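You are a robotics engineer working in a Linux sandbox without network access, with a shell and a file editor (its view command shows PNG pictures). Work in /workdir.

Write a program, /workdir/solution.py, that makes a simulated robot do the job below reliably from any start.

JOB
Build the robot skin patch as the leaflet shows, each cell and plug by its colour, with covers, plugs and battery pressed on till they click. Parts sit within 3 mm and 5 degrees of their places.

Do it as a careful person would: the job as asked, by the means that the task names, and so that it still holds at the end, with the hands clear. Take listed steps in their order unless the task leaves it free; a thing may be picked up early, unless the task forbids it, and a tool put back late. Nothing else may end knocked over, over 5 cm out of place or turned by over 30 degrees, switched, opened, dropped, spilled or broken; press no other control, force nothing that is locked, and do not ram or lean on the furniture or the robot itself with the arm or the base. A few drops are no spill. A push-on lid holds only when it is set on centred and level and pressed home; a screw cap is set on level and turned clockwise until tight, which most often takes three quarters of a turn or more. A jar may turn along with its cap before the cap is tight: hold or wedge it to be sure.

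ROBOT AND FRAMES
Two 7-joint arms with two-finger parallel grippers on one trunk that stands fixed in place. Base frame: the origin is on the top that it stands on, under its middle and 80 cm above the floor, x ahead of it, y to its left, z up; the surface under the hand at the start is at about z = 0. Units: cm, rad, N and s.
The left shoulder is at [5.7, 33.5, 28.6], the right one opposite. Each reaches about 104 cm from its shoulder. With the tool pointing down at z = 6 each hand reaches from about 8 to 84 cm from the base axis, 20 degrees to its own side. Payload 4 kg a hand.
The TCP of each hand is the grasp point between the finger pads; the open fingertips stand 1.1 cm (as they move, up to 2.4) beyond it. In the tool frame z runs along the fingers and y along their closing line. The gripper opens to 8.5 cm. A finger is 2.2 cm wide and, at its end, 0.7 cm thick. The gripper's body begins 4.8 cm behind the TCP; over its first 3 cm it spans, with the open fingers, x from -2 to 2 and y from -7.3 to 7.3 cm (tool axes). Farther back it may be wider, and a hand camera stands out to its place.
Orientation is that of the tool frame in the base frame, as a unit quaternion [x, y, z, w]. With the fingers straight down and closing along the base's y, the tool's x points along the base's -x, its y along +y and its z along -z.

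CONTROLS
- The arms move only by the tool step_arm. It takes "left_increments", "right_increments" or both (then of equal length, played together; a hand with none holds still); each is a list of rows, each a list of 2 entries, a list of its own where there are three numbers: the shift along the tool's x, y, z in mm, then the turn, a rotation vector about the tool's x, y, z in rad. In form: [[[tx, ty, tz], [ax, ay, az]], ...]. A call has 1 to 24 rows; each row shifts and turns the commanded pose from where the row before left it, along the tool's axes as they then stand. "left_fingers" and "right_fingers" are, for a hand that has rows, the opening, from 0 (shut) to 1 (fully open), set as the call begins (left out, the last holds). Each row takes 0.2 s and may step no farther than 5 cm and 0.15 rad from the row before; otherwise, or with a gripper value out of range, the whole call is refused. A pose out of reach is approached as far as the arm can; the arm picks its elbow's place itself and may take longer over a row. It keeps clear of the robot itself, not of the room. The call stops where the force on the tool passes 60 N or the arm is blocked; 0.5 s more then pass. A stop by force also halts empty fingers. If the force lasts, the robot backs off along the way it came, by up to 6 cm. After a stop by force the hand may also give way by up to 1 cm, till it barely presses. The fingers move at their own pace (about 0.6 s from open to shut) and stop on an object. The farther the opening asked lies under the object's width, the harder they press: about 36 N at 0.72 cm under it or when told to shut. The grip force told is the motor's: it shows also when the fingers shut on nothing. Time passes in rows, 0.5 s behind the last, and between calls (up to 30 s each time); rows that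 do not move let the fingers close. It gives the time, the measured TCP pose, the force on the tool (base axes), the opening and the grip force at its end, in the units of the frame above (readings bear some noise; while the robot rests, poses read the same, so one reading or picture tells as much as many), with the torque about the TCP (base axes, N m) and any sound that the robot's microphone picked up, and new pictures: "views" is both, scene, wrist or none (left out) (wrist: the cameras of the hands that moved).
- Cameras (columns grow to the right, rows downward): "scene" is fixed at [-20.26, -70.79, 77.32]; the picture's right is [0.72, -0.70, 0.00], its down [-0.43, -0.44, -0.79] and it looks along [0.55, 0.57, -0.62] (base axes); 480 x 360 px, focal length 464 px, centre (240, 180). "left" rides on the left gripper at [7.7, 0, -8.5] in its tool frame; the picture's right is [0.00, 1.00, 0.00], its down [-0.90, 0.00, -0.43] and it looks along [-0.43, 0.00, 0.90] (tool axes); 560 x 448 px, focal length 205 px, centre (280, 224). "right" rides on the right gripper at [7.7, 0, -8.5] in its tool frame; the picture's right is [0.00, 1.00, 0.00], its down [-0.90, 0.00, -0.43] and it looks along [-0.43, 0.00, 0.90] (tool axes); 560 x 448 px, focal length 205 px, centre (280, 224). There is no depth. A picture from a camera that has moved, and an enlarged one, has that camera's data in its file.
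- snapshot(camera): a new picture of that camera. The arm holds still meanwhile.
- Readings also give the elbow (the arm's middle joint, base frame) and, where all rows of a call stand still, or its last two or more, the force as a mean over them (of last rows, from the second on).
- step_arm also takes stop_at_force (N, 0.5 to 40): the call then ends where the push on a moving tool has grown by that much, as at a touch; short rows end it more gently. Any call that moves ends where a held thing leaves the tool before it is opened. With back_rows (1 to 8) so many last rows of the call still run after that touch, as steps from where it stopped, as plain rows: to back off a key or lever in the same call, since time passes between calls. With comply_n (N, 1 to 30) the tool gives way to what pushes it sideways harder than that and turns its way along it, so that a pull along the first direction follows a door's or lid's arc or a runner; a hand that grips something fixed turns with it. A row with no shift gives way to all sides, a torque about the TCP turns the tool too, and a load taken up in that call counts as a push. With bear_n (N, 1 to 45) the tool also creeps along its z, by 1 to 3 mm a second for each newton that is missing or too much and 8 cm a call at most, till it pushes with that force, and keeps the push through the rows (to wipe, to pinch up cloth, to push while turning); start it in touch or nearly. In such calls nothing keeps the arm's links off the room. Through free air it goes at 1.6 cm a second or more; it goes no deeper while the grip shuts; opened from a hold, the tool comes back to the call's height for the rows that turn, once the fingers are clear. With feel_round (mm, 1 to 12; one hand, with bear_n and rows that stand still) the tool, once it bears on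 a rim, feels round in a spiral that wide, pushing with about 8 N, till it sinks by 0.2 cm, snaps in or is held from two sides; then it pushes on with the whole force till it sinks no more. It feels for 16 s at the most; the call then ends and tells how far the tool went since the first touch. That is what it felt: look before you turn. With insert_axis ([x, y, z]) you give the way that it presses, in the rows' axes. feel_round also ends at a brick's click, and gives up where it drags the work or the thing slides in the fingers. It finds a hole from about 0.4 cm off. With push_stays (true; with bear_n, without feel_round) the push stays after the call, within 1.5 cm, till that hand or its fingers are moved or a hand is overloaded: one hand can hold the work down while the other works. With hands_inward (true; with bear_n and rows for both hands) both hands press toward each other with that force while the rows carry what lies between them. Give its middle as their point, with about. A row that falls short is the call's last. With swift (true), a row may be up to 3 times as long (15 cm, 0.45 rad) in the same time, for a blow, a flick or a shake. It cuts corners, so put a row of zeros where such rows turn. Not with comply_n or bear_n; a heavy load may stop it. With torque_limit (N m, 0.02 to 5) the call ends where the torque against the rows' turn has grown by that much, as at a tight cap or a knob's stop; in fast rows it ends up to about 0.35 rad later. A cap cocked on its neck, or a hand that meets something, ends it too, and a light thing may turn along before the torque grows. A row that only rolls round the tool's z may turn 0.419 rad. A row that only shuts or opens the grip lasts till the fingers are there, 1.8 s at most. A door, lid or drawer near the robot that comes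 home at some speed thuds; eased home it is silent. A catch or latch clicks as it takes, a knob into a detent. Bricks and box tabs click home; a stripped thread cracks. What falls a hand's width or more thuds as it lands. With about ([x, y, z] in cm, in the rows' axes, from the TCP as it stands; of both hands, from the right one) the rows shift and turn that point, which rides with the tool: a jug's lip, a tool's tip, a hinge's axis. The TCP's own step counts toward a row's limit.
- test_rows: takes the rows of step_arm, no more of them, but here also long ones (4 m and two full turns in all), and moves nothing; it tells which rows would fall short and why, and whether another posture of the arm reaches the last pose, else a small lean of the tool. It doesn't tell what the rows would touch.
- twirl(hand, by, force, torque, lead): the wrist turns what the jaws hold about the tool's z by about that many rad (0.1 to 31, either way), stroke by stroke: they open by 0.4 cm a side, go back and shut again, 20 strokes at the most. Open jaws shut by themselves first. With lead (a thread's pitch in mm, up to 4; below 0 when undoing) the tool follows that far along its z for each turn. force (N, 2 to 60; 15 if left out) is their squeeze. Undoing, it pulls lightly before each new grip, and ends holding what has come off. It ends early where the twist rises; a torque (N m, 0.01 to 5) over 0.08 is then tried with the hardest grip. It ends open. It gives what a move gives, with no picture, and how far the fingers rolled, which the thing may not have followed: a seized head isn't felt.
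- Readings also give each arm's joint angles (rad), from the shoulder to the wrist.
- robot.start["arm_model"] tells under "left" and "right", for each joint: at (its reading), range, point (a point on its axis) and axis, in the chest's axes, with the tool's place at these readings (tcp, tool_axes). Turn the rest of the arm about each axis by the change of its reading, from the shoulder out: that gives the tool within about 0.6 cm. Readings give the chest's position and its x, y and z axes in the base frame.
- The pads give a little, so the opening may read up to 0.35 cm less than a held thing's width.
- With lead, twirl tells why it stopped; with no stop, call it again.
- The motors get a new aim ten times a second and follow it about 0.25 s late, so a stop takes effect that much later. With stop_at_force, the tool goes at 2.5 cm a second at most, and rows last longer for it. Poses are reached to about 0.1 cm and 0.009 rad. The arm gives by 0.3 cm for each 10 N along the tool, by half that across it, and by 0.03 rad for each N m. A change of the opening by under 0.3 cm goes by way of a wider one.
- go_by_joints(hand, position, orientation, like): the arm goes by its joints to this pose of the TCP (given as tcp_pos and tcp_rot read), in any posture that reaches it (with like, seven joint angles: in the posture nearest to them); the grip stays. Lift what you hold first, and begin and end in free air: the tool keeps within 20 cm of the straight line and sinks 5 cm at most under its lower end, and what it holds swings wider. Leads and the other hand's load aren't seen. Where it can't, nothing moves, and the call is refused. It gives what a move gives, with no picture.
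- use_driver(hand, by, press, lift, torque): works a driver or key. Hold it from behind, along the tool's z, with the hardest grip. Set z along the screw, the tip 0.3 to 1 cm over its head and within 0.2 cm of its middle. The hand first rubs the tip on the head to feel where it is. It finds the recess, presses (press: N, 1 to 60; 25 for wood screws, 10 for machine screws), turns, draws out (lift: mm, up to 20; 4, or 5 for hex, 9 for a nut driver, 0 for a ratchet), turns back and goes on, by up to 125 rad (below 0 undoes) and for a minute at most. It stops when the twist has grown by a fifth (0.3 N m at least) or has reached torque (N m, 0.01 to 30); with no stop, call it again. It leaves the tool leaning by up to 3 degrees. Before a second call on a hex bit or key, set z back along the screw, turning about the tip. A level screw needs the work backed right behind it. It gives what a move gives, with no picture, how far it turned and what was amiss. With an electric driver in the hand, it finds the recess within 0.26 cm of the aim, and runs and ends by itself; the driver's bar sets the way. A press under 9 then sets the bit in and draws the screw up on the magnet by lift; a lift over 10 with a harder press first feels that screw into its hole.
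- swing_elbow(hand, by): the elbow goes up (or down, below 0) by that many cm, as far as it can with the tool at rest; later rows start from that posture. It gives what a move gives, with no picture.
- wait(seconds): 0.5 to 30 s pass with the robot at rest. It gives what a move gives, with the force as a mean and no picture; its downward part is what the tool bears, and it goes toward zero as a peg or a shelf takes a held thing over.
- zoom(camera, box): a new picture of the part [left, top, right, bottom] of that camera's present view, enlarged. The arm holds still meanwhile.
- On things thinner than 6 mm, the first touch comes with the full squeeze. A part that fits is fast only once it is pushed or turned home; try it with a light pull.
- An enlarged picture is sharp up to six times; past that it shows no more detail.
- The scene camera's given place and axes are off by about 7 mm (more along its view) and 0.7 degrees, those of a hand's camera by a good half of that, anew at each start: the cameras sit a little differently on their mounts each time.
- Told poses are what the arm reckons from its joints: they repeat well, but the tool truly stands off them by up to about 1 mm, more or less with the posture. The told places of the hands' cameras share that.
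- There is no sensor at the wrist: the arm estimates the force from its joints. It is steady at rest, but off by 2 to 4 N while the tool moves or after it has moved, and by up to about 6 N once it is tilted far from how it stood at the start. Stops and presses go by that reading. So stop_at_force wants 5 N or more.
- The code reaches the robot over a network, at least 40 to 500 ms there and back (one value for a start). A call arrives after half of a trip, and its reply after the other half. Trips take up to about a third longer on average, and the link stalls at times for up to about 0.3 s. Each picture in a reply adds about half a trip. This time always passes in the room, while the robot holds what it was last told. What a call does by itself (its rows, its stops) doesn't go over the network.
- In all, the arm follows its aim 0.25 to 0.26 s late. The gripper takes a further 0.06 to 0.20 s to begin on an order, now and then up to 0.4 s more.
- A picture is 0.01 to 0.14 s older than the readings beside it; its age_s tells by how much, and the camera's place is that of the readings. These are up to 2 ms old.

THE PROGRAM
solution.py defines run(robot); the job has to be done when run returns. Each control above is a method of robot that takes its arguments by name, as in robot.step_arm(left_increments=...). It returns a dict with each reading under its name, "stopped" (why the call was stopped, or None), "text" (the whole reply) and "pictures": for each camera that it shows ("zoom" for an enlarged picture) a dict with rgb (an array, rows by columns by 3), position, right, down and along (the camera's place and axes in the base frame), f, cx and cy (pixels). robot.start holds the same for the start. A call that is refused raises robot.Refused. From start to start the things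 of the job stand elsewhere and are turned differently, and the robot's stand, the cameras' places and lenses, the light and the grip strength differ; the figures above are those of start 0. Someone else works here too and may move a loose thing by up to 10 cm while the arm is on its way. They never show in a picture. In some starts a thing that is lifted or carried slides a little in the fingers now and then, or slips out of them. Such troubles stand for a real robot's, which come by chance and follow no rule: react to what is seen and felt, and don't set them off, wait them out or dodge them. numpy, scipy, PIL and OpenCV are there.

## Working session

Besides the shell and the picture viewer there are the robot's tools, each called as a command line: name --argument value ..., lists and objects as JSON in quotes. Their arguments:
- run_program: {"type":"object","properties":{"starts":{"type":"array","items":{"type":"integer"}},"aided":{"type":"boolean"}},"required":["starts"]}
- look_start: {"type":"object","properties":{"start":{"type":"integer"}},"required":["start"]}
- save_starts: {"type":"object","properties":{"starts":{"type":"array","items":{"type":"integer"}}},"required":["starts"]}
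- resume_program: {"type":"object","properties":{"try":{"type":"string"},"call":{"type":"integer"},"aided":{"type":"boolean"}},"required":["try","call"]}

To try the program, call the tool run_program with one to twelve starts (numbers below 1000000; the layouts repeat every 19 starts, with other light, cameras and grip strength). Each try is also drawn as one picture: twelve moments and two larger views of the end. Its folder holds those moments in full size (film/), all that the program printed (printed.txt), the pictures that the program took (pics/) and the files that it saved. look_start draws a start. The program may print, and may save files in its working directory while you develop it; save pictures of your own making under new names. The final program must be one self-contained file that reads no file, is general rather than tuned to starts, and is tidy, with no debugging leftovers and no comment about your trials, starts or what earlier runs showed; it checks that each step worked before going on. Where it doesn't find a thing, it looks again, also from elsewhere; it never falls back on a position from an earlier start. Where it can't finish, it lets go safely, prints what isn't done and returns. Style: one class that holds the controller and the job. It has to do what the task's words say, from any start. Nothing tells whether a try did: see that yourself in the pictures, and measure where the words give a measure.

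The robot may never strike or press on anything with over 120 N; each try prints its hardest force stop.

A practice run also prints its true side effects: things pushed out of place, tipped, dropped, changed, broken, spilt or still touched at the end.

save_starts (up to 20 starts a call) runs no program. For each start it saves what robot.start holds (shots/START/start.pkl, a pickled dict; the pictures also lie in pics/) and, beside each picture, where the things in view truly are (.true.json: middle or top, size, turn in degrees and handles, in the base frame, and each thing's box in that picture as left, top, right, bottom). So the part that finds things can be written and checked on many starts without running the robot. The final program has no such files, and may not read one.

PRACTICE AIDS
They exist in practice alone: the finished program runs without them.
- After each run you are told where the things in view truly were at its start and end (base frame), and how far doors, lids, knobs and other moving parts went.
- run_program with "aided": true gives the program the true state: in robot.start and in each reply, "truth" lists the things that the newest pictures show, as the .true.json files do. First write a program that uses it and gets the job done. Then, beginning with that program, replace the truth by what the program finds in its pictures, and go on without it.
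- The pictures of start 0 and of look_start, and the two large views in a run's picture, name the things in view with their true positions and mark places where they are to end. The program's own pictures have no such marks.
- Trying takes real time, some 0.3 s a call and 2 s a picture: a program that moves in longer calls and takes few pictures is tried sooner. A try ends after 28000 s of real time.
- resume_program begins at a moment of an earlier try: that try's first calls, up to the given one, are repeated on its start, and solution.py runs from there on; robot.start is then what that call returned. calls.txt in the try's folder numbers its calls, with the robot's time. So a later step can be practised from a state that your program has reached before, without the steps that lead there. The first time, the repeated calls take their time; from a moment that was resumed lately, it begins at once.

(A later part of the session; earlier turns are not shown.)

```bash
cd /workdir && cat src/e_plan.py src/z_dev.py
```

```text
# ---------------------------------------------------------------- the arms

SIDES = {"left": 1, "right": -1}
SHOULDERS = {hand: np.array([6.0, 33.0 * side, 28.58]) for hand, side in SIDES.items()}
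UPPER_ARM, FOREARM, WRIST = 42.08, 31.43, 30.95
CAMERA_MOUNT = pose([7.7, 0, -8.45], [-0.349, -0.349, 1.543])
FULL_OPENING, PICK_PLAY, PLACE_PLAY = 8.5, 0.9, 0.5


def fingertip(width):
    """How far the fingertips stand beyond the TCP at this opening."""
    return np.sqrt(5.75 ** 2 - (width / 2 - 0.565) ** 2) - 3.3


def hand_boxes(width):
    """The x, y and z ranges of the boxes that enclose the fingers, and of those for the rest of the hand."""
    h, t = width / 2, fingertip(width)
    finger = [((-1.1, 1.1), (h, h + 0.65), (t - 3.75, t)), ((-0.75, 0.75), (h + 0.65, h + 1.25), (t - 3.75, t - 0.7)),
              ((-1.45, 1.45), (h, h + 1.9), (t - 5.8, t - 3.75))]
    link = [((-1.45, 1.45), (h + 1.9, h + 3.3), (t - 5.8, t - 4.3)), ((-2, 2), (1, 6.3 + width / 8), (-9.3, t - 5.8))]
    body = [((-3.75, 3.75), (-3.75, 3.75), (-26, -9.8)), ((-4.8, 4.8), (-4.8, 4.8), (-36, -26)), ((-5.5, -3), (-1.6, 1.6), (-12.2, -8.2)),
            ((3.7, 10), (-1.4, 1.4), (-12.6, -8.2)), ((3, 8.1), (-4.6, 4.6), (-17.3, -13.2))]
    both = lambda boxes: boxes + [(x, (-y[1], -y[0]), z) for x, y, z in boxes]
    return both(finger), both(link) + body


def box_points(boxes, spacing):
    """Points on the faces of the boxes."""
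    points = []
    for box in boxes:
        grid = np.stack(np.meshgrid(*[np.linspace(a, b, int((b - a) / spacing) + 2) for a, b in box]), -1).reshape(-1, 3)
        points.append(grid[np.isclose(grid[:, :, None], np.array(box)).any((1, 2))])
    return np.vstack(points)


@lru_cache(maxsize=None)
def hand_points(width):
    fingers, rest = hand_boxes(width)
    return box_points(fingers, 0.4), box_points(rest, 1.3)


@lru_cache(maxsize=None)
def hand_solids(width):
    """The parts of the hand that its own camera sees."""
    fingers, rest = hand_boxes(width)
    outline = lambda x, y: np.array([[x[0], y[0]], [x[1], y[0]], [x[1], y[1]], [x[0], y[1]]])
    return [solid((outline(x, y), z[0]), (outline(x, y), z[1]), spacing=9) for x, y, z in fingers + rest[:4]]


def posture(hand, T):
    """The joint angles, with the elbow straight over the reach, that put the tool at T (which may be a stack of poses)."""
    wrist = T[..., :3, 3] - WRIST * T[..., :3, 2] - SHOULDERS[hand]
    reach = np.linalg.norm(wrist, axis=-1)
    elbow = np.arccos(np.clip((reach ** 2 - UPPER_ARM ** 2 - FOREARM ** 2) / (2 * UPPER_ARM * FOREARM), -1, 1))
    azimuth = np.arctan2(wrist[..., 1], wrist[..., 0])
    shoulder = np.arccos(wrist[..., 2] / reach) - np.arctan2(FOREARM * np.sin(elbow), UPPER_ARM + FOREARM * np.cos(elbow))
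    forearm = Rotation.from_euler("ZY", np.c_[np.ravel(azimuth), np.ravel(shoulder + elbow)]).as_matrix()
    R = forearm.reshape(T.shape[:-2] + (3, 3)).swapaxes(-1, -2) @ T[..., :3, :3] * [-1, -1, 1]
    sign = np.where(R[..., 0, 2] < 0, -1, 1)
    yaw, bend = np.arctan2(sign * R[..., 1, 2], sign * R[..., 0, 2]), sign * np.arccos(np.clip(R[..., 2, 2], -1, 1))
    roll = np.arctan2(sign * R[..., 2, 1], -sign * R[..., 2, 0])
    side = SIDES[hand]
    return np.stack([-side * azimuth, shoulder, 0 * elbow, elbow, side * yaw, bend, side * roll], -1)


def strain(hand, T):
    """How awkward the tool pose is for the arm: 0 at ease, infinite out of reach."""
    azimuth, _, _, elbow, yaw, bend, roll = np.moveaxis(posture(hand, T), -1, 0)
    twist = np.maximum(np.abs(yaw + roll), np.abs(roll))
    tilt = np.arccos(np.clip(-T[..., 2, 2], -1, 1))
    cost = (np.clip((elbow - 2.3) / 0.2, 0, None) ** 2 + np.clip(1.3 - elbow, 0, None) + (twist / 2.7) ** 4
            + np.clip(1 - bend / 0.3, 0, 1) + np.clip(np.abs(bend) - 1.5, 0, None) + 0.8 * tilt ** 2)
    wrist = T[..., :3, 3] - WRIST * T[..., :3, 2]
    room = np.minimum(np.linalg.norm(wrist[..., :2] - SHOULDERS[hand][:2] * [1, -1], axis=-1) - 19, np.linalg.norm(wrist[..., :2], axis=-1) - 14)
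    cost += np.clip(1 - room / 4, 0, None)
    reached = (room > 0) & (elbow < 2.49) & (elbow > 0.5) & (np.abs(bend) < 1.92) & (twist < 2.8) & (tilt < 1.25) & (np.abs(azimuth) < 2.3)
    return np.where(reached, cost, np.inf)


def stance(hand, xyz, slant, twist):
    """The tool at xyz, its wrist slanted out from over it, turned by twist from having the camera on the far side."""
    back = np.r_[slant, np.sqrt(1 - np.dot(slant, slant))]
    wrist = xyz + WRIST * back - SHOULDERS[hand]
    return pose(xyz) @ swing(UP, back) @ tool_down((0, 0, 0), np.arctan2(wrist[1], wrist[0]) + twist)


def route(hand, A, B):
    """Poses from A to B that keep the wrist within its turning range and far enough from the shoulder."""
    ends = []
    for T in (A, B):
        rest = inv(stance(hand, T[:3, 3], -T[:2, 2], 0)) @ T
        ends.append(np.r_[T[:3, 3], -T[:2, 2], -np.arctan2(rest[1, 0], rest[0, 0])])
    change = ends[1] - ends[0]
    count = int(np.ceil(max(np.linalg.norm(change[:3]) / 3.2, np.linalg.norm(change[3:]) / 0.11, 1)))
    poses = []
    for k in range(1, count):
        state = ends[0] + change * k / count
        xyz, slant = state[:3], state[3:5]
        wrist = xyz + WRIST * np.r_[slant, np.sqrt(1 - slant @ slant)] - SHOULDERS[hand]
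        lacking = np.sqrt(max(26.0 ** 2 - wrist[2] ** 2, 0)) - np.linalg.norm(wrist[:2])
        poses.append(stance(hand, xyz + max(lacking, 0) * unit(wrist * [1, 1, 0]), slant, state[5]))
    return [A] + poses + [B]


# ---------------------------------------------------------------- room and grasps

MAP_CORNER, MAP_SIZE, MAP_CELL = np.array([-15.0, -90.0]), np.array([900, 1800]), 0.1
MARGINS = ((0.1, 0.08), (0.3, 0.14), (0.6, 0.2), (1.2, 0.25))
PLATE = rectangle(25.0, 19.0)
POSTS = [ngon(5.0, 24) + spot for spot in ([6, 33], [6, -33], [0, 0])] + [rectangle(6, 20)]


def make_relief(slabs, parts, far, posts=True):
    """A height map of (outline, height) slabs and parts, also grown by each margin; beyond x = far lies unknown clutter."""
    slabs = list(slabs) + [(outline, 50.0) for outline in POSTS if posts]
    for part in parts:
        slabs += [(corners[:, :2], corners[:, 2].max()) for corners in (apply(part.pose, s.corners) for s in part.kind.model.solids)]
    heights = np.zeros(MAP_SIZE, np.float32)
    for outline, height in sorted(slabs, key=lambda slab: slab[1]):
        cells = np.round(((outline - MAP_CORNER) / MAP_CELL)[:, ::-1] * 16).astype(np.int32)
        cv2.fillConvexPoly(heights, cv2.convexHull(cells), float(height), shift=4)
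    disc = lambda radius: cv2.getStructuringElement(cv2.MORPH_ELLIPSE, (2 * round(radius / MAP_CELL) + 1,) * 2)
    return Record(heights=heights, far=far, grown=np.stack([cv2.dilate(heights, disc(wide)) + high for wide, high in MARGINS], -1))


def map_cells(points):
    cells = np.clip(np.round((points[..., :2] - MAP_CORNER) / MAP_CELL).astype(int), 0, MAP_SIZE - 1)
    return cells[..., 0], cells[..., 1]


def headroom(relief, points):
    """The least height of the points over the map, for each of the margins."""
    return (points[:, 2:] - relief.grown[map_cells(points)]).min(0)


def overhang(relief, points):
    """How far the points reach into the clutter behind the work, which leans away from it."""
    return max((points[:, 0] - 0.55 * points[:, 2]).max() - relief.far, 0)


def crowding(relief, T, width):
    """How near the hand at T comes to anything: 0 well clear, infinite in touch."""
    fingers, rest = hand_points(round(width, 1))
    cost = (np.inf, 2.0, 0.5, 0.1, 0.0)[(headroom(relief, apply(T, fingers)) > 0).sum()]
    if cost < np.inf:
        rest = apply(T, rest)
        cost += (np.inf, np.inf, np.inf, 0.5, 0.0)[(headroom(relief, rest) > 0).sum()] + (overhang(relief, rest) / 2) ** 2
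    return cost


def way_out(T):
    """The most upward direction along which a part can slide between the pads of the tool at T."""
    return unit(UP - T[2, 1] * T[:3, 1])


def grip_table(kind):
    """Ways to hold a part, as tool poses in its frame by grip and heading, with the weakness of each grip."""
    xs, zs = np.meshgrid(np.linspace(-kind.half, kind.half, 1 + int(kind.half / 0.05)), np.linspace(kind.low, kind.high, 18))
    face = np.c_[xs.ravel(), 0 * xs.ravel(), zs.ravel()]
    scale = (kind.high - kind.low) * (2 * kind.half / 1.8 if kind.half else 1) / len(face)
    tip, grips, costs = fingertip(kind.width), [], []
    alongs = (0, -1.5, 1.5, -3, 3) if kind.half > 4 else (0,)
    for pitch, depth, side, along in product(np.arange(-19, 21) * np.pi / 20, np.arange(-0.6, 0.75, 0.1), (0, -0.35, 0.35, -0.7, 0.7), alongs):
        G = tool_down(kind.middle + [along, 0, 0], 0, pitch) @ pose([side, 0, depth - tip])
        x, _, z = apply(inv(G), face).T
        weights = np.clip(np.minimum(1.1 - np.abs(x), tip - z) / 0.4, 0, 1)
        if weights.sum() * scale > 0.22:
            grips.append(G)
            costs.append(0.5 / min(weights.sum() * scale, 1.1) + abs(np.average(face[:, 0], weights=weights)) / max(kind.half / 2, 1) + 0.3 * abs(side))
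    count = max(kind.order, 2)
    turns = np.array([spin(kind.heading + 2 * np.pi * k / count) for k in range(count)])
    return turns[None] @ np.array(grips)[:, None], np.array(costs)


def plan_move(kind, table, start, goal, relief, ready, failed):
    """The easiest way for a hand, if possible the ready one, to take a part at start and hold it at goal; or None."""
    grips, weakness = table
    ends = [start @ grips, goal @ grips]
    tip_corners = np.array([[x, y, fingertip(kind.width), 1] for x in (-1.1, 1.1) for y in (-kind.width / 2, kind.width / 2)]).T
    sunk = [(tools[..., 2, :] @ tip_corners).min(-1) < apply(T, kind.corners)[:, 2].min() + 0.1 for tools, T in zip(ends, (start, goal))]
    best, least = None, 14.0
    for hand in sorted(SIDES, key=lambda hand: hand != ready):
        costs = [np.where(low, np.inf, strain(hand, tools)) for tools, low in zip(ends, sunk)]
        costs[0] += 1.5 * (hand != ready)
        for other, T in failed:
            if other == hand:
                near = np.linalg.norm(ends[0][..., :3, 3] - T[:3, 3], axis=-1) < 2
                costs[0] += 3 * near * ((ends[0][..., :3, :3] * T[:3, :3]).sum((-1, -2)) > 2.85)
        groups = [np.arange(grips.shape[1])] if kind.order > 1 else [np.array([0]), np.array([1])]
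        for headings in groups:
            bounds = weakness + costs[0][:, headings].min(1) + costs[1][:, headings].min(1)
            for k in np.argsort(bounds):
                if bounds[k] >= least:
                    break
                total, tools = weakness[k], []
                for end, cost, play in zip(ends, costs, (PICK_PLAY, PLACE_PLAY)):
                    spent, choice = least - total, None
                    for h in headings[np.argsort(cost[k, headings])]:
                        if cost[k, h] >= spent:
                            break
                        candidate = cost[k, h] + crowding(relief, end[k, h], kind.width + play)
                        if candidate < spent:
                            spent, choice = candidate, end[k, h]
                    if choice is None:
                        break
                    total += spent
                    tools.append(choice)
                if len(tools) == 2:
                    best, least = Record(hand=hand, pick=tools[0], place=tools[1], cost=total), total
    return best


def aligned(kind, held, goal, near):
    """The tool pose closest to near that has the held part at goal, or at a turn of it that looks the same."""
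    T = inv(goal) @ near @ held
    T = swing(T[:3, 2], UP) @ T
    angle, step = np.arctan2(T[1, 0], T[0, 0]), 2 * np.pi / kind.order
    return goal @ spin(angle if kind.order > 6 else step * round(angle / step)) @ inv(held)


def best_aligned(hand, kind, held, goal, near, relief):
    """As aligned, but another of the turns where the arm or the fingers have no room; None if none has."""
    first = aligned(kind, held, goal, near)
    options = [goal @ spin(2 * np.pi * k / kind.order) @ inv(goal) @ first for k in range(kind.order)]
    costs = [strain(hand, T) + crowding(relief, T, kind.width + 0.2) + 3 * (k > 0) for k, T in enumerate(options)]
    return options[np.argmin(costs)] if min(costs) < 20 else None


def viewpoints(hand, point, distance, relief):
    """Two tool poses, side by side, from which the hand's camera sees the point."""
    outward = unit((point - SHOULDERS[hand])[:2])
    pairs = [[stance(hand, point, slant * outward, twist) @ pose([-ahead, side, -distance]) for side in (-0.4 * distance, 0.4 * distance)]
             for ahead, slant, twist in product((2, 6), (0, 0.3, 0.55), (0, 0.8, -0.8, 1.6, -1.6))]
    return min(pairs, key=lambda pair: sum(strain(hand, T) + 3 * crowding(relief, T, FULL_OPENING) for T in pair))


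def resting_places(kind, T, relief, around):
    """Poses for a part that now lies as at T, on free flat ground near the given spot, in various turns."""
    level = swing(T[:3, 2], UP if T[2, 2] > 0.7 else unit(T[:3, 2] * [1, 1, 0])) @ pose(turn=turn_of(T))
    spots = []
    for spot in sorted((np.array([x, y]) for x in np.arange(18, relief.far - 5, 2.0) for y in np.arange(-56, 57, 2.0)),
                       key=lambda spot: np.linalg.norm(spot - around)):
        reach = np.linalg.norm(kind.corners - kind.middle, axis=1).max()
        flat, margin = (relief.heights[map_cells(spot + np.vstack([ngon(r, 30) for r in np.arange(0, radius, 0.4)]))] for radius in (reach + 0.8, reach + 3))
        if flat.min() == margin.max() <= MAT + 0.01 and all(np.linalg.norm(spot - other[:2]) > 7 for other in spots):
            spots.append(np.r_[spot, flat.min()])
        if len(spots) == 3:
            break
    turns = [spin(angle) @ level for angle in np.arange(8) * np.pi / 4 / (6 if kind.order == 6 else 1)]
    return [[shifted(R, spot - [*apply(R, kind.middle)[:2], apply(R, kind.corners)[:, 2].min()]) for R in turns] for spot in spots]


# ======== development logging
import pickle, time, traceback
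_f=open('log.txt','w'); _B=SkinPatchBuilder; _ctx=['']; _pics=[]; _T0=time.time()
def _r(x,n=2): return np.round(np.asarray(x,float),n).tolist()
def _p(T): return f"{_r(T[:3,3])} tilt {np.degrees(np.arccos(np.clip(abs(T[2,2]),0,1))):.1f} yaw {np.degrees(np.arctan2(T[1,0],T[0,0])):.1f}"
def _say(*a): print(*a,file=_f); _f.flush()
_n=[0]
def _wrap(name,fn):
    o=getattr(_B,name)
    def w(s,*a,**k): return fn(o,s,*a,**k)
    setattr(_B,name,w)
def _call(o,s,control,**a):
    r=o(s,control,**a); _n[0]+=1
    if control=='zoom': _pics.append(dict(n=_n[0],ctx=_ctx[-1],hand=a['camera'],pic=r['pictures']['zoom'],width=s.width(a['camera']),corr=s.corrections[a['camera']],white=s.whites.get(a['camera']))); _say(f"    c{_n[0]} zoom #{len(_pics)-1}"); return r
    h=a.get('hand') or ('left' if 'left_increments' in a else 'right')
    ex={k:v for k,v in a.items() if k in('bear_n','stop_at_force','feel_round',h+'_fingers')}
    heard=[l for l in r['text'].splitlines() if l.startswith('heard')]
    _say(f"    c{_n[0]} {h[0]} t{r['t']} {'J' if control!='step_arm' else len(a[h+'_increments'])} {r[h+'_tcp_pos']} F{r[h+'_contact_force']} w{r[h+'_grip_width']} {ex or ''} {'STOP '+r['stopped'][:90] if r['stopped'] else ''} {heard or ''}")
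    return r
_wrap('call',_call)
def _gen(name,show,pre=None):
    def fn(o,s,*a,**k):
        _ctx.append(name)
        if pre: _say(pre(s,*a))
        r=o(s,*a,**k); _ctx.pop()
        t=show(s,r,*a)
        if t: _say(t)
        return r
    _wrap(name,fn)
_fit=fit; _last=[None]
def fit(views,model,T,*a,**k):
    r=_fit(views,model,T,*a,**k)
    if _ctx[-1] in('pick','measure_grip','measure_slot','looks_seated','find_carrier'):
        _say(f"  fit {_ctx[-1]} s{r[1]:.2f} d{_r(r[0][:3,3]-T[:3,3])} r{_r(np.degrees(turn_of(r[0]@inv(T))),1)}")
        _pics[-1].setdefault('fits',[]).append((r[0],r[1],next((k.name for k in KINDS if k.model is model),'assembly')))
    return r
_gen('fill',lambda s,r,slot:f"END {slot.kind.name} {slot.state} try {slot.tries} cpu {time.process_time():.0f} real {time.time()-_T0:.0f}",lambda s,slot:f"== {slot.kind.name} {_r(slot.pose[:2,3],1)} c{_n[0]}")
def _take(o,s,views):
    old=list(s.loose); _ctx.append('take_in'); o(s,views); _ctx.pop()
    new=[p for p in s.loose if not any(p is q for q in old)]
    _pics[-1]['found']=[(p.kind.name,p.pose,p.score) for p in new]
    _say('  seen '+'; '.join(f"{p.kind.name} {_r(middle_of(p),1)} t{np.degrees(np.arccos(p.pose[2,2])):.0f} s{p.score:.2f}" for p in new))
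_wrap('take_in',_take)
_gen('find_carrier',lambda s,r,h:f"CARRIER {h} {r} {_p(s.carriers[h]) if r else ''} corr {_r(s.corrections[h][:3,3])} {_r(np.degrees(turn_of(s.corrections[h])))}")
_gen('plan',lambda s,r,*a: None if 'detour' in _ctx else '  plan '+(f"{r.hand} {r.cost:.1f} pick {_p(r.pick)} place {_p(r.place)}" if r else 'NONE'))
_gen('detour',lambda s,r,*a:'  DETOUR '+(f"{r[0].hand} {r[0].cost:.1f} to {_p(r[1])}" if r[0] else 'NONE'))
_gen('pick',lambda s,r,*a:'  PICK FAILED' if r is None else None)
_gen('measure_grip',lambda s,r,*a:None); _gen('measure_slot',lambda s,r,*a:'  NO CARRIER' if r[0] is None else None)
_gen('looks_seated',lambda s,r,*a:None if r else '  NOT SEATED')
_gen('seat',lambda s,r,h,slot,home:f"  seat {'ok' if r else 'FAILED'} togo {_r(s.tool(h)[:3,3]-home[:3,3])} {s.sounds}")
_gen('travel',lambda s,r,h,g,*a:None if r else f'  TRAVEL FAILED {_p(g)} {_r(s.now[h+"_joint angles"],1)}')
_gen('press_home',lambda s,r,*a:f'  PRESS_HOME {r}'); _gen('set_down',lambda s,r,*a:'  SET_DOWN')
_gen('look_around',lambda s,r,p:f'  LOOKED AROUND {_r(p,1)}'); _gen('survey',lambda s,r,*a:f'SURVEYED {a}')
_run=run
def run(robot):
    try: _run(robot)
    except Exception: traceback.print_exc(); _say('CRASH',traceback.format_exc())
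    for p in _pics: p['pic']={**p['pic'],'rgb':cv2.imencode('.png',p['pic']['rgb'])[1]}
    pickle.dump(_pics,open('pics.pkl','wb'))
```

```bash
cd /workdir && cat src/b_view.py src/d_find.py
```

```text
# ---------------------------------------------------------------- pictures

HUES = {"red": (-18, 11, 0.4), "orange": (12, 34, 0.4), "yellow": (37, 65, 0.36), "green": (105, 168, 0.28),
        "teal": (176, 199, 0.45), "blue": (202, 235, 0.25), "purple": (243, 290, 0.28)}


def camera_pose(picture):
    return pose(picture["position"], Rotation.from_matrix(np.c_[picture["right"], picture["down"], picture["along"]]).as_rotvec())


def white_of(rgb):
    """The colour of the bright table top in this picture."""
    pixels = rgb[::4, ::4].reshape(-1, 3).astype(np.float32)
    dimmest = pixels.min(1)
    low, high = np.percentile(dimmest, [75, 92])
    return np.median(pixels[(dimmest >= low) & (dimmest <= high)], 0)


def make_view(picture, correction, tool, hand, white):
    """A picture with its camera's corrected pose, the hand that stands in the way, and masks of the colours in it."""
    T = camera_pose(picture) @ correction
    tones = picture["rgb"].astype(np.float32)
    slope = np.linalg.norm(gaussian_filter1d(cv2.blur(tones, (1, 3))[::8], 1.0, axis=1, order=1), axis=2)
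    grain = 3.5 * np.percentile(slope / np.sqrt(tones[::8].mean(2) + 20), 40) + 0.02
    hue, purity, value = cv2.split(cv2.cvtColor(cv2.blur(tones, (3, 3)) / white, cv2.COLOR_RGB2HSV))
    masks = {name: ((hue - low) % 360 < high - low) & (purity > least) & (purity * value > 0.07) for name, (low, high, least) in HUES.items()}
    masks.update(black=(value < 0.45) & (purity * value < 0.085), white=(value > 0.4) & (purity < 0.2))
    return Record(tones=tones, grain=grain, masks=masks, paleness=value * (1 - purity), pose=T, back=inv(T), eye=T[:3, 3],
                  f=picture["f"], centre=np.array([picture["cx"], picture["cy"]]), hand=[(tool, hand)], cut_out=False)


def cut_out(view, colours):
    """The view with nothing in it but the outlines of these colours."""
    mask = binary_fill_holes(np.any([view.masks[colour] for colour in colours], 0))
    return Record(**{**vars(view), "tones": np.float32(100) * np.dstack([mask] * 3), "grain": 1.0, "cut_out": True})


def project(view, points):
    q = apply(view.back, points)
    return view.centre + view.f * q[..., :2] / np.maximum(q[..., 2:], 1e-3)


def on_level(view, pixels, z):
    """Where the rays through these pixels meet the height z."""
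    pixels = np.asarray(pixels, float)
    rays = np.concatenate([(pixels - view.centre) / view.f, np.ones(pixels.shape[:-1] + (1,))], -1) @ view.pose[:3, :3].T
    return view.eye + rays * (z - view.eye[2]) / np.minimum(rays[..., 2:], -1e-3)


def sample(image, pixels):
    grid = (pixels - 0.5).astype(np.float32)
    return cv2.remap(image, grid[..., 0], grid[..., 1], cv2.INTER_LINEAR, borderMode=cv2.BORDER_REPLICATE)


def inside(view, pixels, border=3):
    return ((pixels > border) & (pixels < np.array(view.tones.shape[1::-1]) - border)).all(-1)


def scan_edges(view, model, T, reach, blockers):
    """Looks across each visible edge of the model for the picture's edges, up to reach cm away."""
    edges = moved_edges(model.edges, T)
    sight = unit(view.eye - edges[:, :3])
    facing1, facing2 = (edges[:, 6:9] * sight).sum(1) > 0, (edges[:, 9:12] * sight).sum(1) > 0
    shown = np.where((edges[:, 12] > 0) | view.cut_out, facing1 != facing2, facing1 | facing2)
    shown &= inside(view, project(view, edges[:, :3])) & (np.abs((edges[:, 3:6] * sight).sum(1)) < 0.97)
    index = np.flatnonzero(shown)
    P = edges[index, :3]
    behind = P - 8 * view.cut_out * sight[index]
    index = index[~(hidden(behind, view.eye, [(T, model.solids)], -0.01) | hidden(P, view.eye, view.hand + blockers, 0.08))]
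    if len(index) < 8:
        return None
    P, along = edges[index, :3], edges[index, 3:6]
    pixels = project(view, P)
    along = unit(project(view, P + 0.01 * along) - pixels)
    across = along[:, ::-1] * [1, -1]
    scale = view.f / np.median(apply(view.back, P)[:, 2])
    half = int(reach * scale) + 4
    steps = np.arange(-half, half + 1.0)
    lines = pixels[:, None] + steps[None, :, None] * across[:, None]
    stride = max(1.0, 0.03 * scale)
    profile = sum(sample(view.tones, lines + k * stride * along[:, None]) for k in (-1, 0, 1)) / 3
    slope = np.linalg.norm(gaussian_filter1d(profile, 1.0, axis=1, order=1), axis=2)
    before, here, after = slope[:, :-2], slope[:, 1:-1], slope[:, 2:]
    contrast = here / np.sqrt(profile[:, 1:-1].mean(2) + 20)
    peaks = np.where((here > before) & (here >= after), contrast, 0)
    offsets = steps[1:-1] + 0.5 * (before - after) / np.minimum(before - 2 * here + after, -1e-9)
    best = np.argsort(-peaks, axis=1)[:, :6]
    strength = np.take_along_axis(peaks, best, 1)
    floor = view.grain
    weights = strength ** 2 / (strength ** 2 + floor ** 2) * (0.5 + 0.5 * strength / (strength + 5 * floor))
    places = (pixels * across).sum(1)[:, None] + np.take_along_axis(np.clip(offsets, -half, half), best, 1)
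    return Record(view=view, index=index, points=model.edges[index, :3], across=across, places=places,
                  weights=weights, scale=scale)


def misses(scan, T):
    """How far, in cm, each found edge lies from the model's edge at pose T."""
    return (scan.places - (project(scan.view, apply(T, scan.points)) * scan.across).sum(1)[:, None]) / scan.scale


def support(scans, T):
    """The share of the model's visible edges that the pictures confirm."""
    return np.mean([(s.weights * np.exp(-0.5 * (misses(s, T) / (0.01 + 0.6 / s.scale)) ** 2)).max(1).mean() for s in scans])


def settle(scans, T, widths, prior, stiffness):
    """Moves the pose onto the found edges, matching them within ever smaller widths."""
    for width in widths:
        H = np.zeros((6, 6))
        g = np.zeros(6)
        for s in scans:
            sigma = max(width, 0.006 + 0.45 / s.scale)
            miss = misses(s, T)
            share = s.weights * np.exp(-0.5 * (miss / sigma) ** 2)
            share /= share.sum(1, keepdims=True) + 0.15
            P = apply(T, s.points)
            q = apply(s.view.back, P)
            slope = np.c_[s.across, -(s.across * q[:, :2]).sum(1) / q[:, 2]] * (s.view.f / s.scale / q[:, 2:])
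            slope = slope @ s.view.back[:3, :3]
            J = np.c_[slope, np.cross(P - T[:3, 3], slope)] / (3 * sigma)
            H += J.T @ (J * share.sum(1)[:, None])
            g += J.T @ (share * miss).sum(1) / (3 * sigma)
        off = np.r_[prior[:3, 3] - T[:3, 3], cv2.Rodrigues(prior[:3, :3] @ T[:3, :3].T)[0].ravel()]
        step = np.linalg.solve(H + stiffness, g + stiffness @ off)
        T = pose(T[:3, 3] + step[:3], step[3:]) @ pose(-T[:3, 3]) @ T
    return T


def leeway(shift, turn, axes=np.eye(4)):
    """How firmly a fit keeps to its prior: the spreads of place and turn along the given axes."""
    R = np.kron(np.eye(2), axes[:3, :3])
    return R @ np.diag(1 / np.r_[np.ones(3) * shift, np.ones(3) * turn] ** 2) @ R.T


def fit(views, model, T, reach, stiffness, blockers=(), prior=None):
    """The model's pose near T that best fits the pictures' edges, and how well it does."""
    prior = T if prior is None else prior
    for span in (reach, reach / 2.5, reach / 6):
        scans = [s for s in (scan_edges(v, model, T, 1.5 * span + 0.05, list(blockers)) for v in views) if s]
        if not scans:
            return T, 0.0
        T = settle(scans, T, np.geomspace(span / 2, span / 10, 6), prior, stiffness)
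    T = settle(scans, T, [0] * 4, prior, stiffness)
    return T, support(scans, T)


# ---------------------------------------------------------------- finding things

WORK_AREA, PLAN_CELL = np.array([[2.0, -78.0], [60.0, 78.0]]), 0.125


def plan_of(view, z):
    """The view seen from straight above: a grid of places at height z and the pixel that shows each."""
    height, width = view.tones.shape[:2]
    reach = on_level(view, [[0, 0], [width, 0], [0, height], [width, height]], z)[:, :2]
    low, high = np.clip([reach.min(0), reach.max(0)], *WORK_AREA)
    places = np.stack(np.meshgrid(*[np.arange(a, b + 1, PLAN_CELL) for a, b in zip(low, high)], [z]), -1)[:, :, 0]
    pixels = project(view, places)
    return Record(view=view, places=places, pixels=pixels, shown=inside(view, pixels, 0))


def silhouette(view, things):
    """The mask of the picture that (pose, solids) pairs cover."""
    mask = np.zeros(view.tones.shape[:2], np.uint8)
    for T, solids in things:
        for s in solids:
            corners = apply(T, s.corners)
            if apply(view.back, corners)[:, 2].min() > 1:
                cv2.fillConvexPoly(mask, cv2.convexHull(np.round(project(view, corners) - 0.5).astype(np.int32)), 1)
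    return mask > 0


def bodies(parts):
    return [(part.pose, part.kind.model.solids) for part in parts]


def from_above(plan, image):
    return sample(image.astype(np.float32), plan.pixels) * plan.shown


def ring(inner, outer):
    steps = np.arange(-int(outer / PLAN_CELL), int(outer / PLAN_CELL) + 1) * PLAN_CELL
    distance = np.hypot(*np.meshgrid(steps, steps))
    return ((distance >= inner) & (distance <= outer)).astype(np.uint8)


def ring_mean(image, inner, outer):
    return cv2.filter2D(image, -1, ring(inner, outer) / ring(inner, outer).sum(), borderType=cv2.BORDER_CONSTANT)


def dents(plan, radius):
    """How much darker than their surroundings the dark patches under this radius are."""
    level = cv2.blur(sample(plan.view.tones.max(2), plan.pixels), (3, 3)) + 5
    return 1 - level / cv2.morphologyEx(level, cv2.MORPH_CLOSE, ring(0, radius))


def peaks(plan, response, least):
    """The places of the response's peaks, the highest first."""
    response = cv2.GaussianBlur(response, (0, 0), 1.5)
    found = (response > least) & (response >= cv2.dilate(response, np.ones((15, 15))))
    return list(plan.places[found][np.argsort(-response[found])])


def blobs(plan, image, radius, least):
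    """The middles of round patches of about this radius."""
    return peaks(plan, ring_mean(image, 0, radius) - 0.7 * ring_mean(image, radius + 0.4, radius + 1.0), least)


def colour_share(view, point, colour):
    """How much of the patch around the point has this colour."""
    return sample(view.masks[colour].astype(np.float32), project(view, point + at_height(ngon(0.45, 12), 0))[None]).mean()


def resting_poses(kind, spot, ground):
    """The ways in which a part may rest with its middle at this spot."""
    count = {1: 12, 6: 3, 24: 1}[kind.order]
    poses = [spin(2 * np.pi * k / count / kind.order) for k in range(count)]
    if kind in PLUGS.values():
        poses += [spin(k * np.pi / 6) @ lean(np.pi / 2) for k in range(12)]
    return [shifted(T, [*(spot - apply(T, kind.middle))[:2], ground(spot) - apply(T, kind.corners)[:, 2].min()]) for T in poses]


def hunches(kind, plan, free, ground):
    """For each patch of the picture that may be such a part, the poses worth trying."""
    masks = plan.view.masks
    if kind is HUB:
        reds, yellows = (blobs(plan, from_above(plan, masks[colour] & free), 1.25, 0.4) for colour in ("red", "yellow"))
        poses = [pose([*yellow[:2], ground(yellow)], [0, 0, np.arctan2(*(yellow - red)[1::-1]) - np.pi / 2])
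                 for red, yellow in product(reds, yellows) if abs(np.linalg.norm(yellow - red) - 3.43) < 0.7]
        return [[T @ pose([0, -SOCKETS["yellow"][0], 0])] for T in poses]
    if kind is COVER:
        paleness = ring_mean(from_above(plan, plan.view.paleness), 0, 0.3)
        rim = cv2.erode(paleness, ring(1.3, 1.5))
        spots = peaks(plan, (1 - ring_mean(paleness, 0, 0.4) / (rim + 0.01)) * (rim > 0.3) * from_above(plan, free), 0.1)
    elif kind is HOLDER:
        blue = from_above(plan, (masks["blue"] | masks["black"]) & free)
        spots = peaks(plan, ring_mean(dents(plan, 0.5) * blue, 0, 1.0) * (ring_mean(blue, 0, 1.5) > 0.7), 0.07)
    elif kind.colour == "black":
        spots = blobs(plan, from_above(plan, masks["black"] & free) * (dents(plan, 1.5) > 0.3), 0.9, 0.3)
    else:
        spots = blobs(plan, from_above(plan, masks[kind.colour] & free), *((0.9, 0.4) if kind.order == 24 else (1.6, 0.45)))
    shows_pin = lambda T: T[2, 2] > 0.5 or kind not in PLUGS.values() or colour_share(plan.view, apply(T, 0.4 * UP), "yellow") > 0.15
    return [list(filter(shows_pin, resting_poses(kind, spot, ground))) for spot in spots]


def witnesses(views, point, radius):
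    """The views, nearest first, that show all within the radius of the point."""
    rim = point + at_height(ngon(radius, 6), 0)
    clear = [v for v in views if inside(v, project(v, rim)).all() and hidden(rim, v.eye, v.hand, 0).sum() < 3]
    return sorted(clear, key=lambda v: np.linalg.norm(v.eye - point))


def likeness(views, part, others):
    """The share of the part's outline that the pictures fill with its colour."""
    bodies_seen = [silhouette(view, bodies([part])) & ~silhouette(view, view.hand + others) for view in views]
    return np.mean([(view.masks[part.kind.colour] & body).sum() / max(body.sum(), 1) for view, body in zip(views, bodies_seen)])


def best_fit(kind, views, poses, others):
    """The part at the best of these poses, once each is fitted: first to the outline of its colour, then to all edges."""
    loosely = leeway([1, 1, 0.5], 0.2)
    stages = [views[:2]] if kind.colour in ("white", "black", "blue") else []
    if kind.colour not in ("white", "blue"):
        stages.append([cut_out(view, [kind.colour] + ["yellow"] * (kind in PLUGS.values())) for view in views[:2]])
    rough = [T for stage in stages
             for T, _ in sorted((fit(stage, kind.model, T, 1.0, loosely, others) for T in poses), key=lambda f: -f[1])[:4]]
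    T, score = max((fit(views, kind.model, T, 0.35, loosely, others) for T in rough), key=lambda f: f[1])
    return Record(kind=kind, pose=T, score=score)


def distance_to(part, point):
    return np.linalg.norm((middle_of(part) - point)[:2])


def find_parts(views, known, marks, ground):
    """The parts that two or more of the views show, besides the known ones and the flat marks."""
    plans = [plan_of(view, 2.2) for view in views]
    found = []
    for kind in KINDS:
        others = bodies(known + found)
        seeds = [(apply(poses[0], kind.middle), plan.view, poses) for plan in plans
                 for poses in hunches(kind, plan, ~silhouette(plan.view, plan.view.hand + others + marks), ground)[:9]]
        taken = lambda point: any(part.kind is kind and distance_to(part, point) < 0.8 * kind.width for part in known + found)
        tried = []
        for middle, view, poses in sorted(seeds, key=lambda seed: np.linalg.norm(seed[1].eye - seed[0])):
            seen_by = witnesses(views, middle, 1.5)[:3]
            if len(seen_by) < 2 or not witnesses([view], middle, 2.0) or taken(middle) or any(np.linalg.norm(middle - p) < 0.7 for p in tried):
                continue
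            tried.append(middle)
            part = best_fit(kind, seen_by, poses, others)
            if (part.score > (0.25 if kind is HOLDER else 0.34) and likeness(seen_by, part, others) > 0.35
                    and -0.5 < middle_of(part)[2] < 6 and not taken(middle_of(part))):
                found.append(part)
    return found


def find_mats(views):
    """The outlines of the blue mats."""
    points = []
    for plan in (plan_of(view, MAT) for view in views):
        blue = ring_mean(from_above(plan, plan.view.masks["blue"]), 0, 0.5) > 0.9
        points.append(plan.places[blue][:, :2])
    grid = np.zeros(np.ceil(np.ptp(WORK_AREA, axis=0) / 0.25).astype(int) + 8, np.uint8)
    grid[tuple(((np.vstack(points) - WORK_AREA[0]) / 0.25).round().astype(int).T)] = 1
    outlines = []
    for contour in cv2.findContours(grid, cv2.RETR_EXTERNAL, cv2.CHAIN_APPROX_SIMPLE)[0]:
        if cv2.contourArea(contour) * 0.25 ** 2 > 100:
            middle, size, angle = cv2.minAreaRect(contour)
            outlines.append(WORK_AREA[0] + 0.25 * cv2.boxPoints((middle, np.add(size, 3.2).tolist(), angle))[:, ::-1])
    return outlines


def carrier_hunches(view):
    """Carrier poses that put the seats on a flower of seven coloured patches."""
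    plan = plan_of(view, DECK + 0.5)
    coloured = from_above(plan, np.any([view.masks[colour] for colour in CELL_COLOURS], 0))
    spots = np.array(peaks(plan, ring_mean(coloured, 0, 0.8) + ring_mean(coloured, 0, 1.6), 0.8)).reshape(-1, 3)[:, :2] @ [1, 1j]
    best, poses = 4.5, []
    for centre, petal in permutations(spots, 2):
        if abs(abs(petal - centre) - 5.6) < 0.9:
            flower = np.r_[0, np.exp(1j * (np.angle(petal - centre) + np.arange(6) * np.pi / 3))] * 5.6
            distances = np.abs(centre + flower[:, None] - spots)
            matched = distances.min(1) < 1.2
            score = matched.sum() - distances.min(1)[matched].mean()
            if score > best:
                ours, theirs = flower[matched], spots[distances.argmin(1)[matched]]
                turn = np.exp(1j * np.angle(np.vdot(ours - ours.mean(), theirs - theirs.mean())))
                middle = theirs.mean() - turn * ours.mean()
                best, poses = score, [pose([middle.real, middle.imag, DECK], [0, 0, angle]) @ pose([*-SEATS[0], 0])
                                      for angle in np.angle(turn * flower[1:])]
    return poses


def seat_colours(views, carrier):
    spots = apply(carrier, at_height(SEATS, 0))
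    return [max(CELL_COLOURS, key=lambda colour: sum(colour_share(v, spot, colour) for v in witnesses(views, spot, 0.8))) for spot in spots]


def calibrate(views, sightings):
    """The camera's correction and the level carrier pose that agree best with the carrier as each view shows it."""
    spots = at_height(np.vstack([SEATS, HUB_POCKET, BATTERY_POCKET]), 0)
    start = pose([*sightings[0][:2, 3], DECK], turn_of(sightings[0]) * UP)
    unpack = lambda x: (pose(x[:3], x[3:6]), start @ pose([x[6], x[7], 0], [0, 0, x[8]]))

    def residuals(x):
        correction, carrier = unpack(x)
        misfits = [apply(v.pose @ correction @ v.back @ T, spots) - apply(carrier, spots) for v, T in zip(views, sightings)]
        return np.r_[np.ravel(misfits) / 0.06, x[:3] / 0.4, x[3:6] / 0.008]

    return unpack(least_squares(residuals, np.zeros(9), loss="soft_l1", f_scale=2).x)
```

```bash
cd /workdir && awk '/^== black/,/^== battery/' runs/013_start0/log.txt | cut -c1-200 | head -120
```

```text
== black plug [9.2, 6.0] c488
    c489 l t759.1 12 [27.05, 25.53, 11.61] F[1.2, -2.9, -1.6] w2.24   
    c490 zoom #145
    c491 l t760.6 4 [23.6, 19.19, 11.58] F[2.0, -1.8, -1.9] w2.24   
    c492 zoom #146
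  seen black plug [24.7, 22.7, 2.4] t0 s0.56; holder [24.3, 25.4, 0.6] t26 s0.33
  plan left 0.8 pick [25.37, 22.63, 4.53] tilt 18.3 yaw -7.7 place [34.93, -6.75, 6.05] tilt 18.0 yaw -14.4
    c493 l t763.0 1 [23.61, 19.21, 11.59] F[1.8, -1.2, -2.0] w2.65 {'left_fingers': 0.3058823529411765}  
    c494 l t764.9 6 [25.33, 22.63, 9.08] F[2.0, -2.0, -0.5] w2.65   
    c495 zoom #147
  fit pick s0.67 d[0.02, 0.0, 0.03] r[-0.2, -0.3, -0.1]
    c496 l t765.9 2 [25.35, 22.65, 8.59] F[1.5, -1.9, -1.5] w2.65   
    c497 l t768.5 10 [25.35, 22.59, 4.58] F[1.5, -1.6, -0.2] w2.65 {'stop_at_force': 7}  
    c498 l t769.7 1 [25.36, 22.58, 4.6] F[1.7, -1.7, -0.1] w1.67 {'left_fingers': 0.0}  
    c499 l t770.9 3 [25.36, 22.58, 6.6] F[1.4, -2.4, -1.9] w1.67   
    c500 l t774.0 12 [34.91, -6.76, 11.05] F[2.4, -2.1, -0.6] w1.67   
    c501 zoom #148
  fit measure_grip s0.61 d[0.18, -0.01, 0.26] r[0.3, 2.2, 0.0]
    c502 l t777.4 12 [32.39, 27.91, 9.39] F[-0.3, -1.5, -1.9] w1.67   
    c503 zoom #149
  fit measure_grip s0.61 d[-0.11, 0.03, -0.13] r[-0.2, -0.8, -0.0]
    c504 l t778.5 2 [32.34, 27.83, 8.32] F[0.5, -2.5, -1.2] w1.67   
    c505 l t782.0 16 [32.32, 27.88, 4.63] F[1.0, -4.0, 0.1] w1.67 {'stop_at_force': 5} STOP stopped in row 14 (left hand): the force on the tool changed by as much as was asked; the  
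    c506 l t782.9 1 [32.32, 27.88, 4.63] F[1.1, -3.9, -0.3] w2.65 {'left_fingers': 0.3058823529411765}  
    c507 l t784.3 4 [32.38, 27.83, 7.94] F[1.9, -0.7, -1.0] w2.65   
  SET_DOWN
END black plug empty try 1 cpu 54 real 1323
== black plug [9.2, 6.0] c507
    c508 l t785.8 4 [33.24, 31.56, 11.78] F[1.1, -2.3, -2.2] w2.65   
    c509 zoom #150
    c510 l t787.4 4 [31.89, 24.37, 11.76] F[-0.3, -0.5, -2.1] w2.65   
    c511 zoom #151
  seen black plug [31.7, 28.1, 2.4] t0 s0.63; holder [24.4, 25.4, 0.5] t22 s0.38; holder [24.7, 32.2, 0.8] t11 s0.28
  plan left 0.5 pick [32.04, 28.05, 4.42] tilt 9.0 yaw 1.4 place [34.56, -6.66, 5.94] tilt 9.0 yaw -14.4
    c512 l t789.3 1 [31.91, 24.41, 11.76] F[0.2, -0.9, -2.3] w2.65 {'left_fingers': 0.3058823529411765}  
    c513 l t790.7 4 [32.02, 28.09, 8.89] F[0.4, -1.5, -1.2] w2.65   
    c514 zoom #152
  fit pick s0.59 d[0.03, -0.03, 0.02] r[-0.0, -0.3, -0.0]
    c515 l t791.8 2 [32.01, 27.99, 8.44] F[-0.1, -1.8, -1.4] w2.65   
    c516 l t794.4 10 [32.04, 28.02, 4.41] F[-0.4, -2.0, 0.5] w2.65 {'stop_at_force': 7}  
    c517 l t795.8 1 [32.04, 28.02, 4.4] F[0.2, -2.0, -0.1] w1.67 {'left_fingers': 0.0}  
    c518 l t797.1 4 [32.1, 27.97, 6.41] F[-0.1, -1.2, 0.1] w1.67   
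    c519 l t800.5 13 [34.5, -6.66, 10.93] F[-0.1, -2.0, -1.0] w1.67   
    c520 zoom #153
  fit measure_grip s0.62 d[0.12, 0.01, 0.21] r[-0.1, 0.4, -0.0]
    c521 l t803.8 12 [32.13, 27.98, 9.22] F[0.2, -0.4, -0.1] w1.67   
    c522 zoom #154
  fit measure_grip s0.58 d[-0.05, 0.02, -0.06] r[0.0, -0.1, -0.0]
    c523 l t804.9 2 [32.11, 27.94, 8.27] F[2.3, -1.4, -0.3] w1.67   
    c524 l t808.6 16 [32.15, 27.88, 4.39] F[1.4, -1.5, -0.3] w1.67 {'stop_at_force': 5} STOP stopped in row 16 (left hand): the force on the tool changed by as much as was asked; the  
    c525 l t810.1 1 [32.15, 27.89, 4.39] F[1.5, -1.2, -1.3] w2.65 {'left_fingers': 0.3058823529411765}  
    c526 l t811.5 4 [32.17, 27.89, 7.74] F[0.5, -2.3, 0.4] w2.65   
  SET_DOWN
END black plug empty try 2 cpu 56 real 1364
== black plug [9.2, 6.0] c526
    c527 l t813.0 4 [33.41, 31.36, 11.66] F[0.1, -0.7, 0.5] w2.65   
    c528 zoom #155
    c529 l t814.5 4 [32.05, 24.32, 11.67] F[0.6, -2.2, 0.2] w2.65   
    c530 zoom #156
  seen black plug [31.9, 28.0, 2.4] t0 s0.63; holder [24.3, 25.3, 0.4] t23 s0.38; holder [24.4, 32.3, 0.5] t10 s0.29
  plan left 0.5 pick [32.21, 27.97, 4.37] tilt 9.0 yaw 3.5 place [34.56, -6.66, 5.94] tilt 9.0 yaw -14.4
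    c531 l t816.3 1 [32.05, 24.35, 11.67] F[0.6, -2.2, 0.3] w2.65 {'left_fingers': 0.3058823529411765}  
    c532 l t817.9 5 [32.14, 27.96, 8.84] F[1.1, -2.2, 0.6] w2.65   
    c533 zoom #157
  fit pick s0.58 d[0.0, 0.0, 0.04] r[0.0, -0.3, -0.0]
    c534 l t819.0 2 [32.19, 27.95, 8.38] F[0.9, -1.7, 1.0] w2.65   
    c535 l t821.4 9 [32.28, 28.04, 4.41] F[-0.2, -0.3, -1.0] w2.65 {'stop_at_force': 7}  
    c536 l t822.4 1 [32.27, 28.03, 4.4] F[0.0, -1.0, -1.0] w1.67 {'left_fingers': 0.0}  
    c537 l t823.8 4 [32.28, 27.96, 6.45] F[1.7, -0.6, -0.8] w1.67   
    c538 l t827.1 13 [34.46, -6.77, 10.87] F[2.0, -0.5, -0.9] w1.67   
    c539 zoom #158
  fit measure_grip s0.60 d[0.07, 0.02, 0.19] r[-0.1, 0.4, -0.0]
    c540 zoom #159
  fit measure_slot s0.64 d[-0.04, -0.05, 0.1] r[0.1, -0.1, -0.2]
  fit measure_slot s0.76 d[-0.01, -0.01, 0.0] r[0.0, -0.0, 0.0]
    c541 l t829.0 5 [34.37, -6.66, 7.6] F[0.1, -2.0, -0.2] w1.67   
    c542 zoom #160
  fit measure_grip s0.58 d[-0.0, 0.0, -0.0] r[0.1, 0.1, 0.0]
    c543 l t830.0 2 [34.42, -6.72, 7.27] F[0.0, -1.8, 0.7] w1.67   
    c544 l t831.9 7 [34.47, -6.71, 6.57] F[-0.4, -2.8, 1.8] w1.67 {'stop_at_force': 7} STOP stopped in row 6 (left hand): the force on the tool changed by as much as was asked; the c 
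    c545 l t833.6 6 [34.5, -6.75, 6.11] F[-0.5, -0.9, 10.3] w1.67 {'bear_n': 14}  ['heard: snap']
  seat ok togo [0.13, 0.02, 0.25] ['snap']
    c546 l t835.2 1 [34.49, -6.73, 6.11] F[-0.7, -2.7, 1.6] w2.24 {'left_fingers': 0.25882352941176473}  
    c547 l t836.6 4 [34.4, -6.74, 8.87] F[-0.4, -1.1, -0.6] w2.24   
    c548 l t837.6 2 [34.4, -6.75, 12.87] F[1.5, -2.5, -2.1] w2.24   
    c549 zoom #161
  fit measure_slot s0.63 d[-0.0, -0.05, 0.12] r[0.1, -0.2, -0.1]
  fit measure_slot s0.75 d[-0.0, -0.0, -0.01] r[0.0, -0.0, 0.0]
  fit looks_seated s0.56 d[0.02, -0.0, 0.1] r[0.0, -0.7, -0.0]
END black plug done try 3 cpu 58 real 1411
== battery [9.2, -6.8] c549
```

```bash
cd /workdir && grep -E "^(END|==)" runs/013_start0/log.txt | cut -c1-100; ls runs/013_start0; cat runs/013_start0/printed.txt | head -20; sed -n 1,8p runs/013_start0/calls.txt | cut -c1-200
```

```text
== purple cell [-4.0, 0.0] c51
END purple cell done try 1 cpu 16 real 185
== green cell [1.6, 0.0] c75
END green cell done try 1 cpu 18 real 226
== orange cell [-1.2, 4.8] c99
END orange cell done try 1 cpu 19 real 269
== green cell [-6.8, 4.8] c123
END green cell done try 1 cpu 21 real 313
== green cell [-9.6, 0.0] c147
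END green cell done try 1 cpu 23 real 360
== purple cell [-6.8, -4.8] c172
END purple cell done try 1 cpu 24 real 406
== orange cell [-1.2, -4.8] c195
END orange cell done try 1 cpu 25 real 476
== cover [-4.0, 0.0] c220
END cover done try 1 cpu 28 real 568
== cover [1.6, 0.0] c250
END cover done try 1 cpu 29 real 651
== cover [-1.2, 4.8] c278
END cover done try 1 cpu 32 real 738
== cover [-6.8, 4.8] c305
END cover done try 1 cpu 33 real 812
== cover [-9.6, 0.0] c330
END cover done try 1 cpu 36 real 872
== cover [-6.8, -4.8] c353
END cover done try 1 cpu 37 real 952
== cover [-1.2, -4.8] c378
END cover done try 1 cpu 39 real 1044
== hub [9.2, 2.8] c403
END hub done try 1 cpu 48 real 1179
== red plug [9.2, -0.8] c441
END red plug done try 1 cpu 50 real 1231
== yellow plug [9.2, 2.6] c465
END yellow plug done try 1 cpu 52 real 1282
== black plug [9.2, 6.0] c488
END black plug empty try 1 cpu 54 real 1323
== black plug [9.2, 6.0] c507
END black plug empty try 2 cpu 56 real 1364
== black plug [9.2, 6.0] c526
END black plug done try 3 cpu 58 real 1411
== battery [9.2, -6.8] c549
END battery done try 1 cpu 61 real 1479
calls.txt
film
film.png
log.txt
pics
pics.pkl
printed.txt
solution.py
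The skin patch is built.
1 2.3 s step_arm
2 11.7 s go_by_joints
3 15.4 s step_arm
4 24.7 s go_by_joints
5 29.1 s step_arm
6 32.3 s go_by_joints
7 33.3 s step_arm
8 34.1 s step_arm
```

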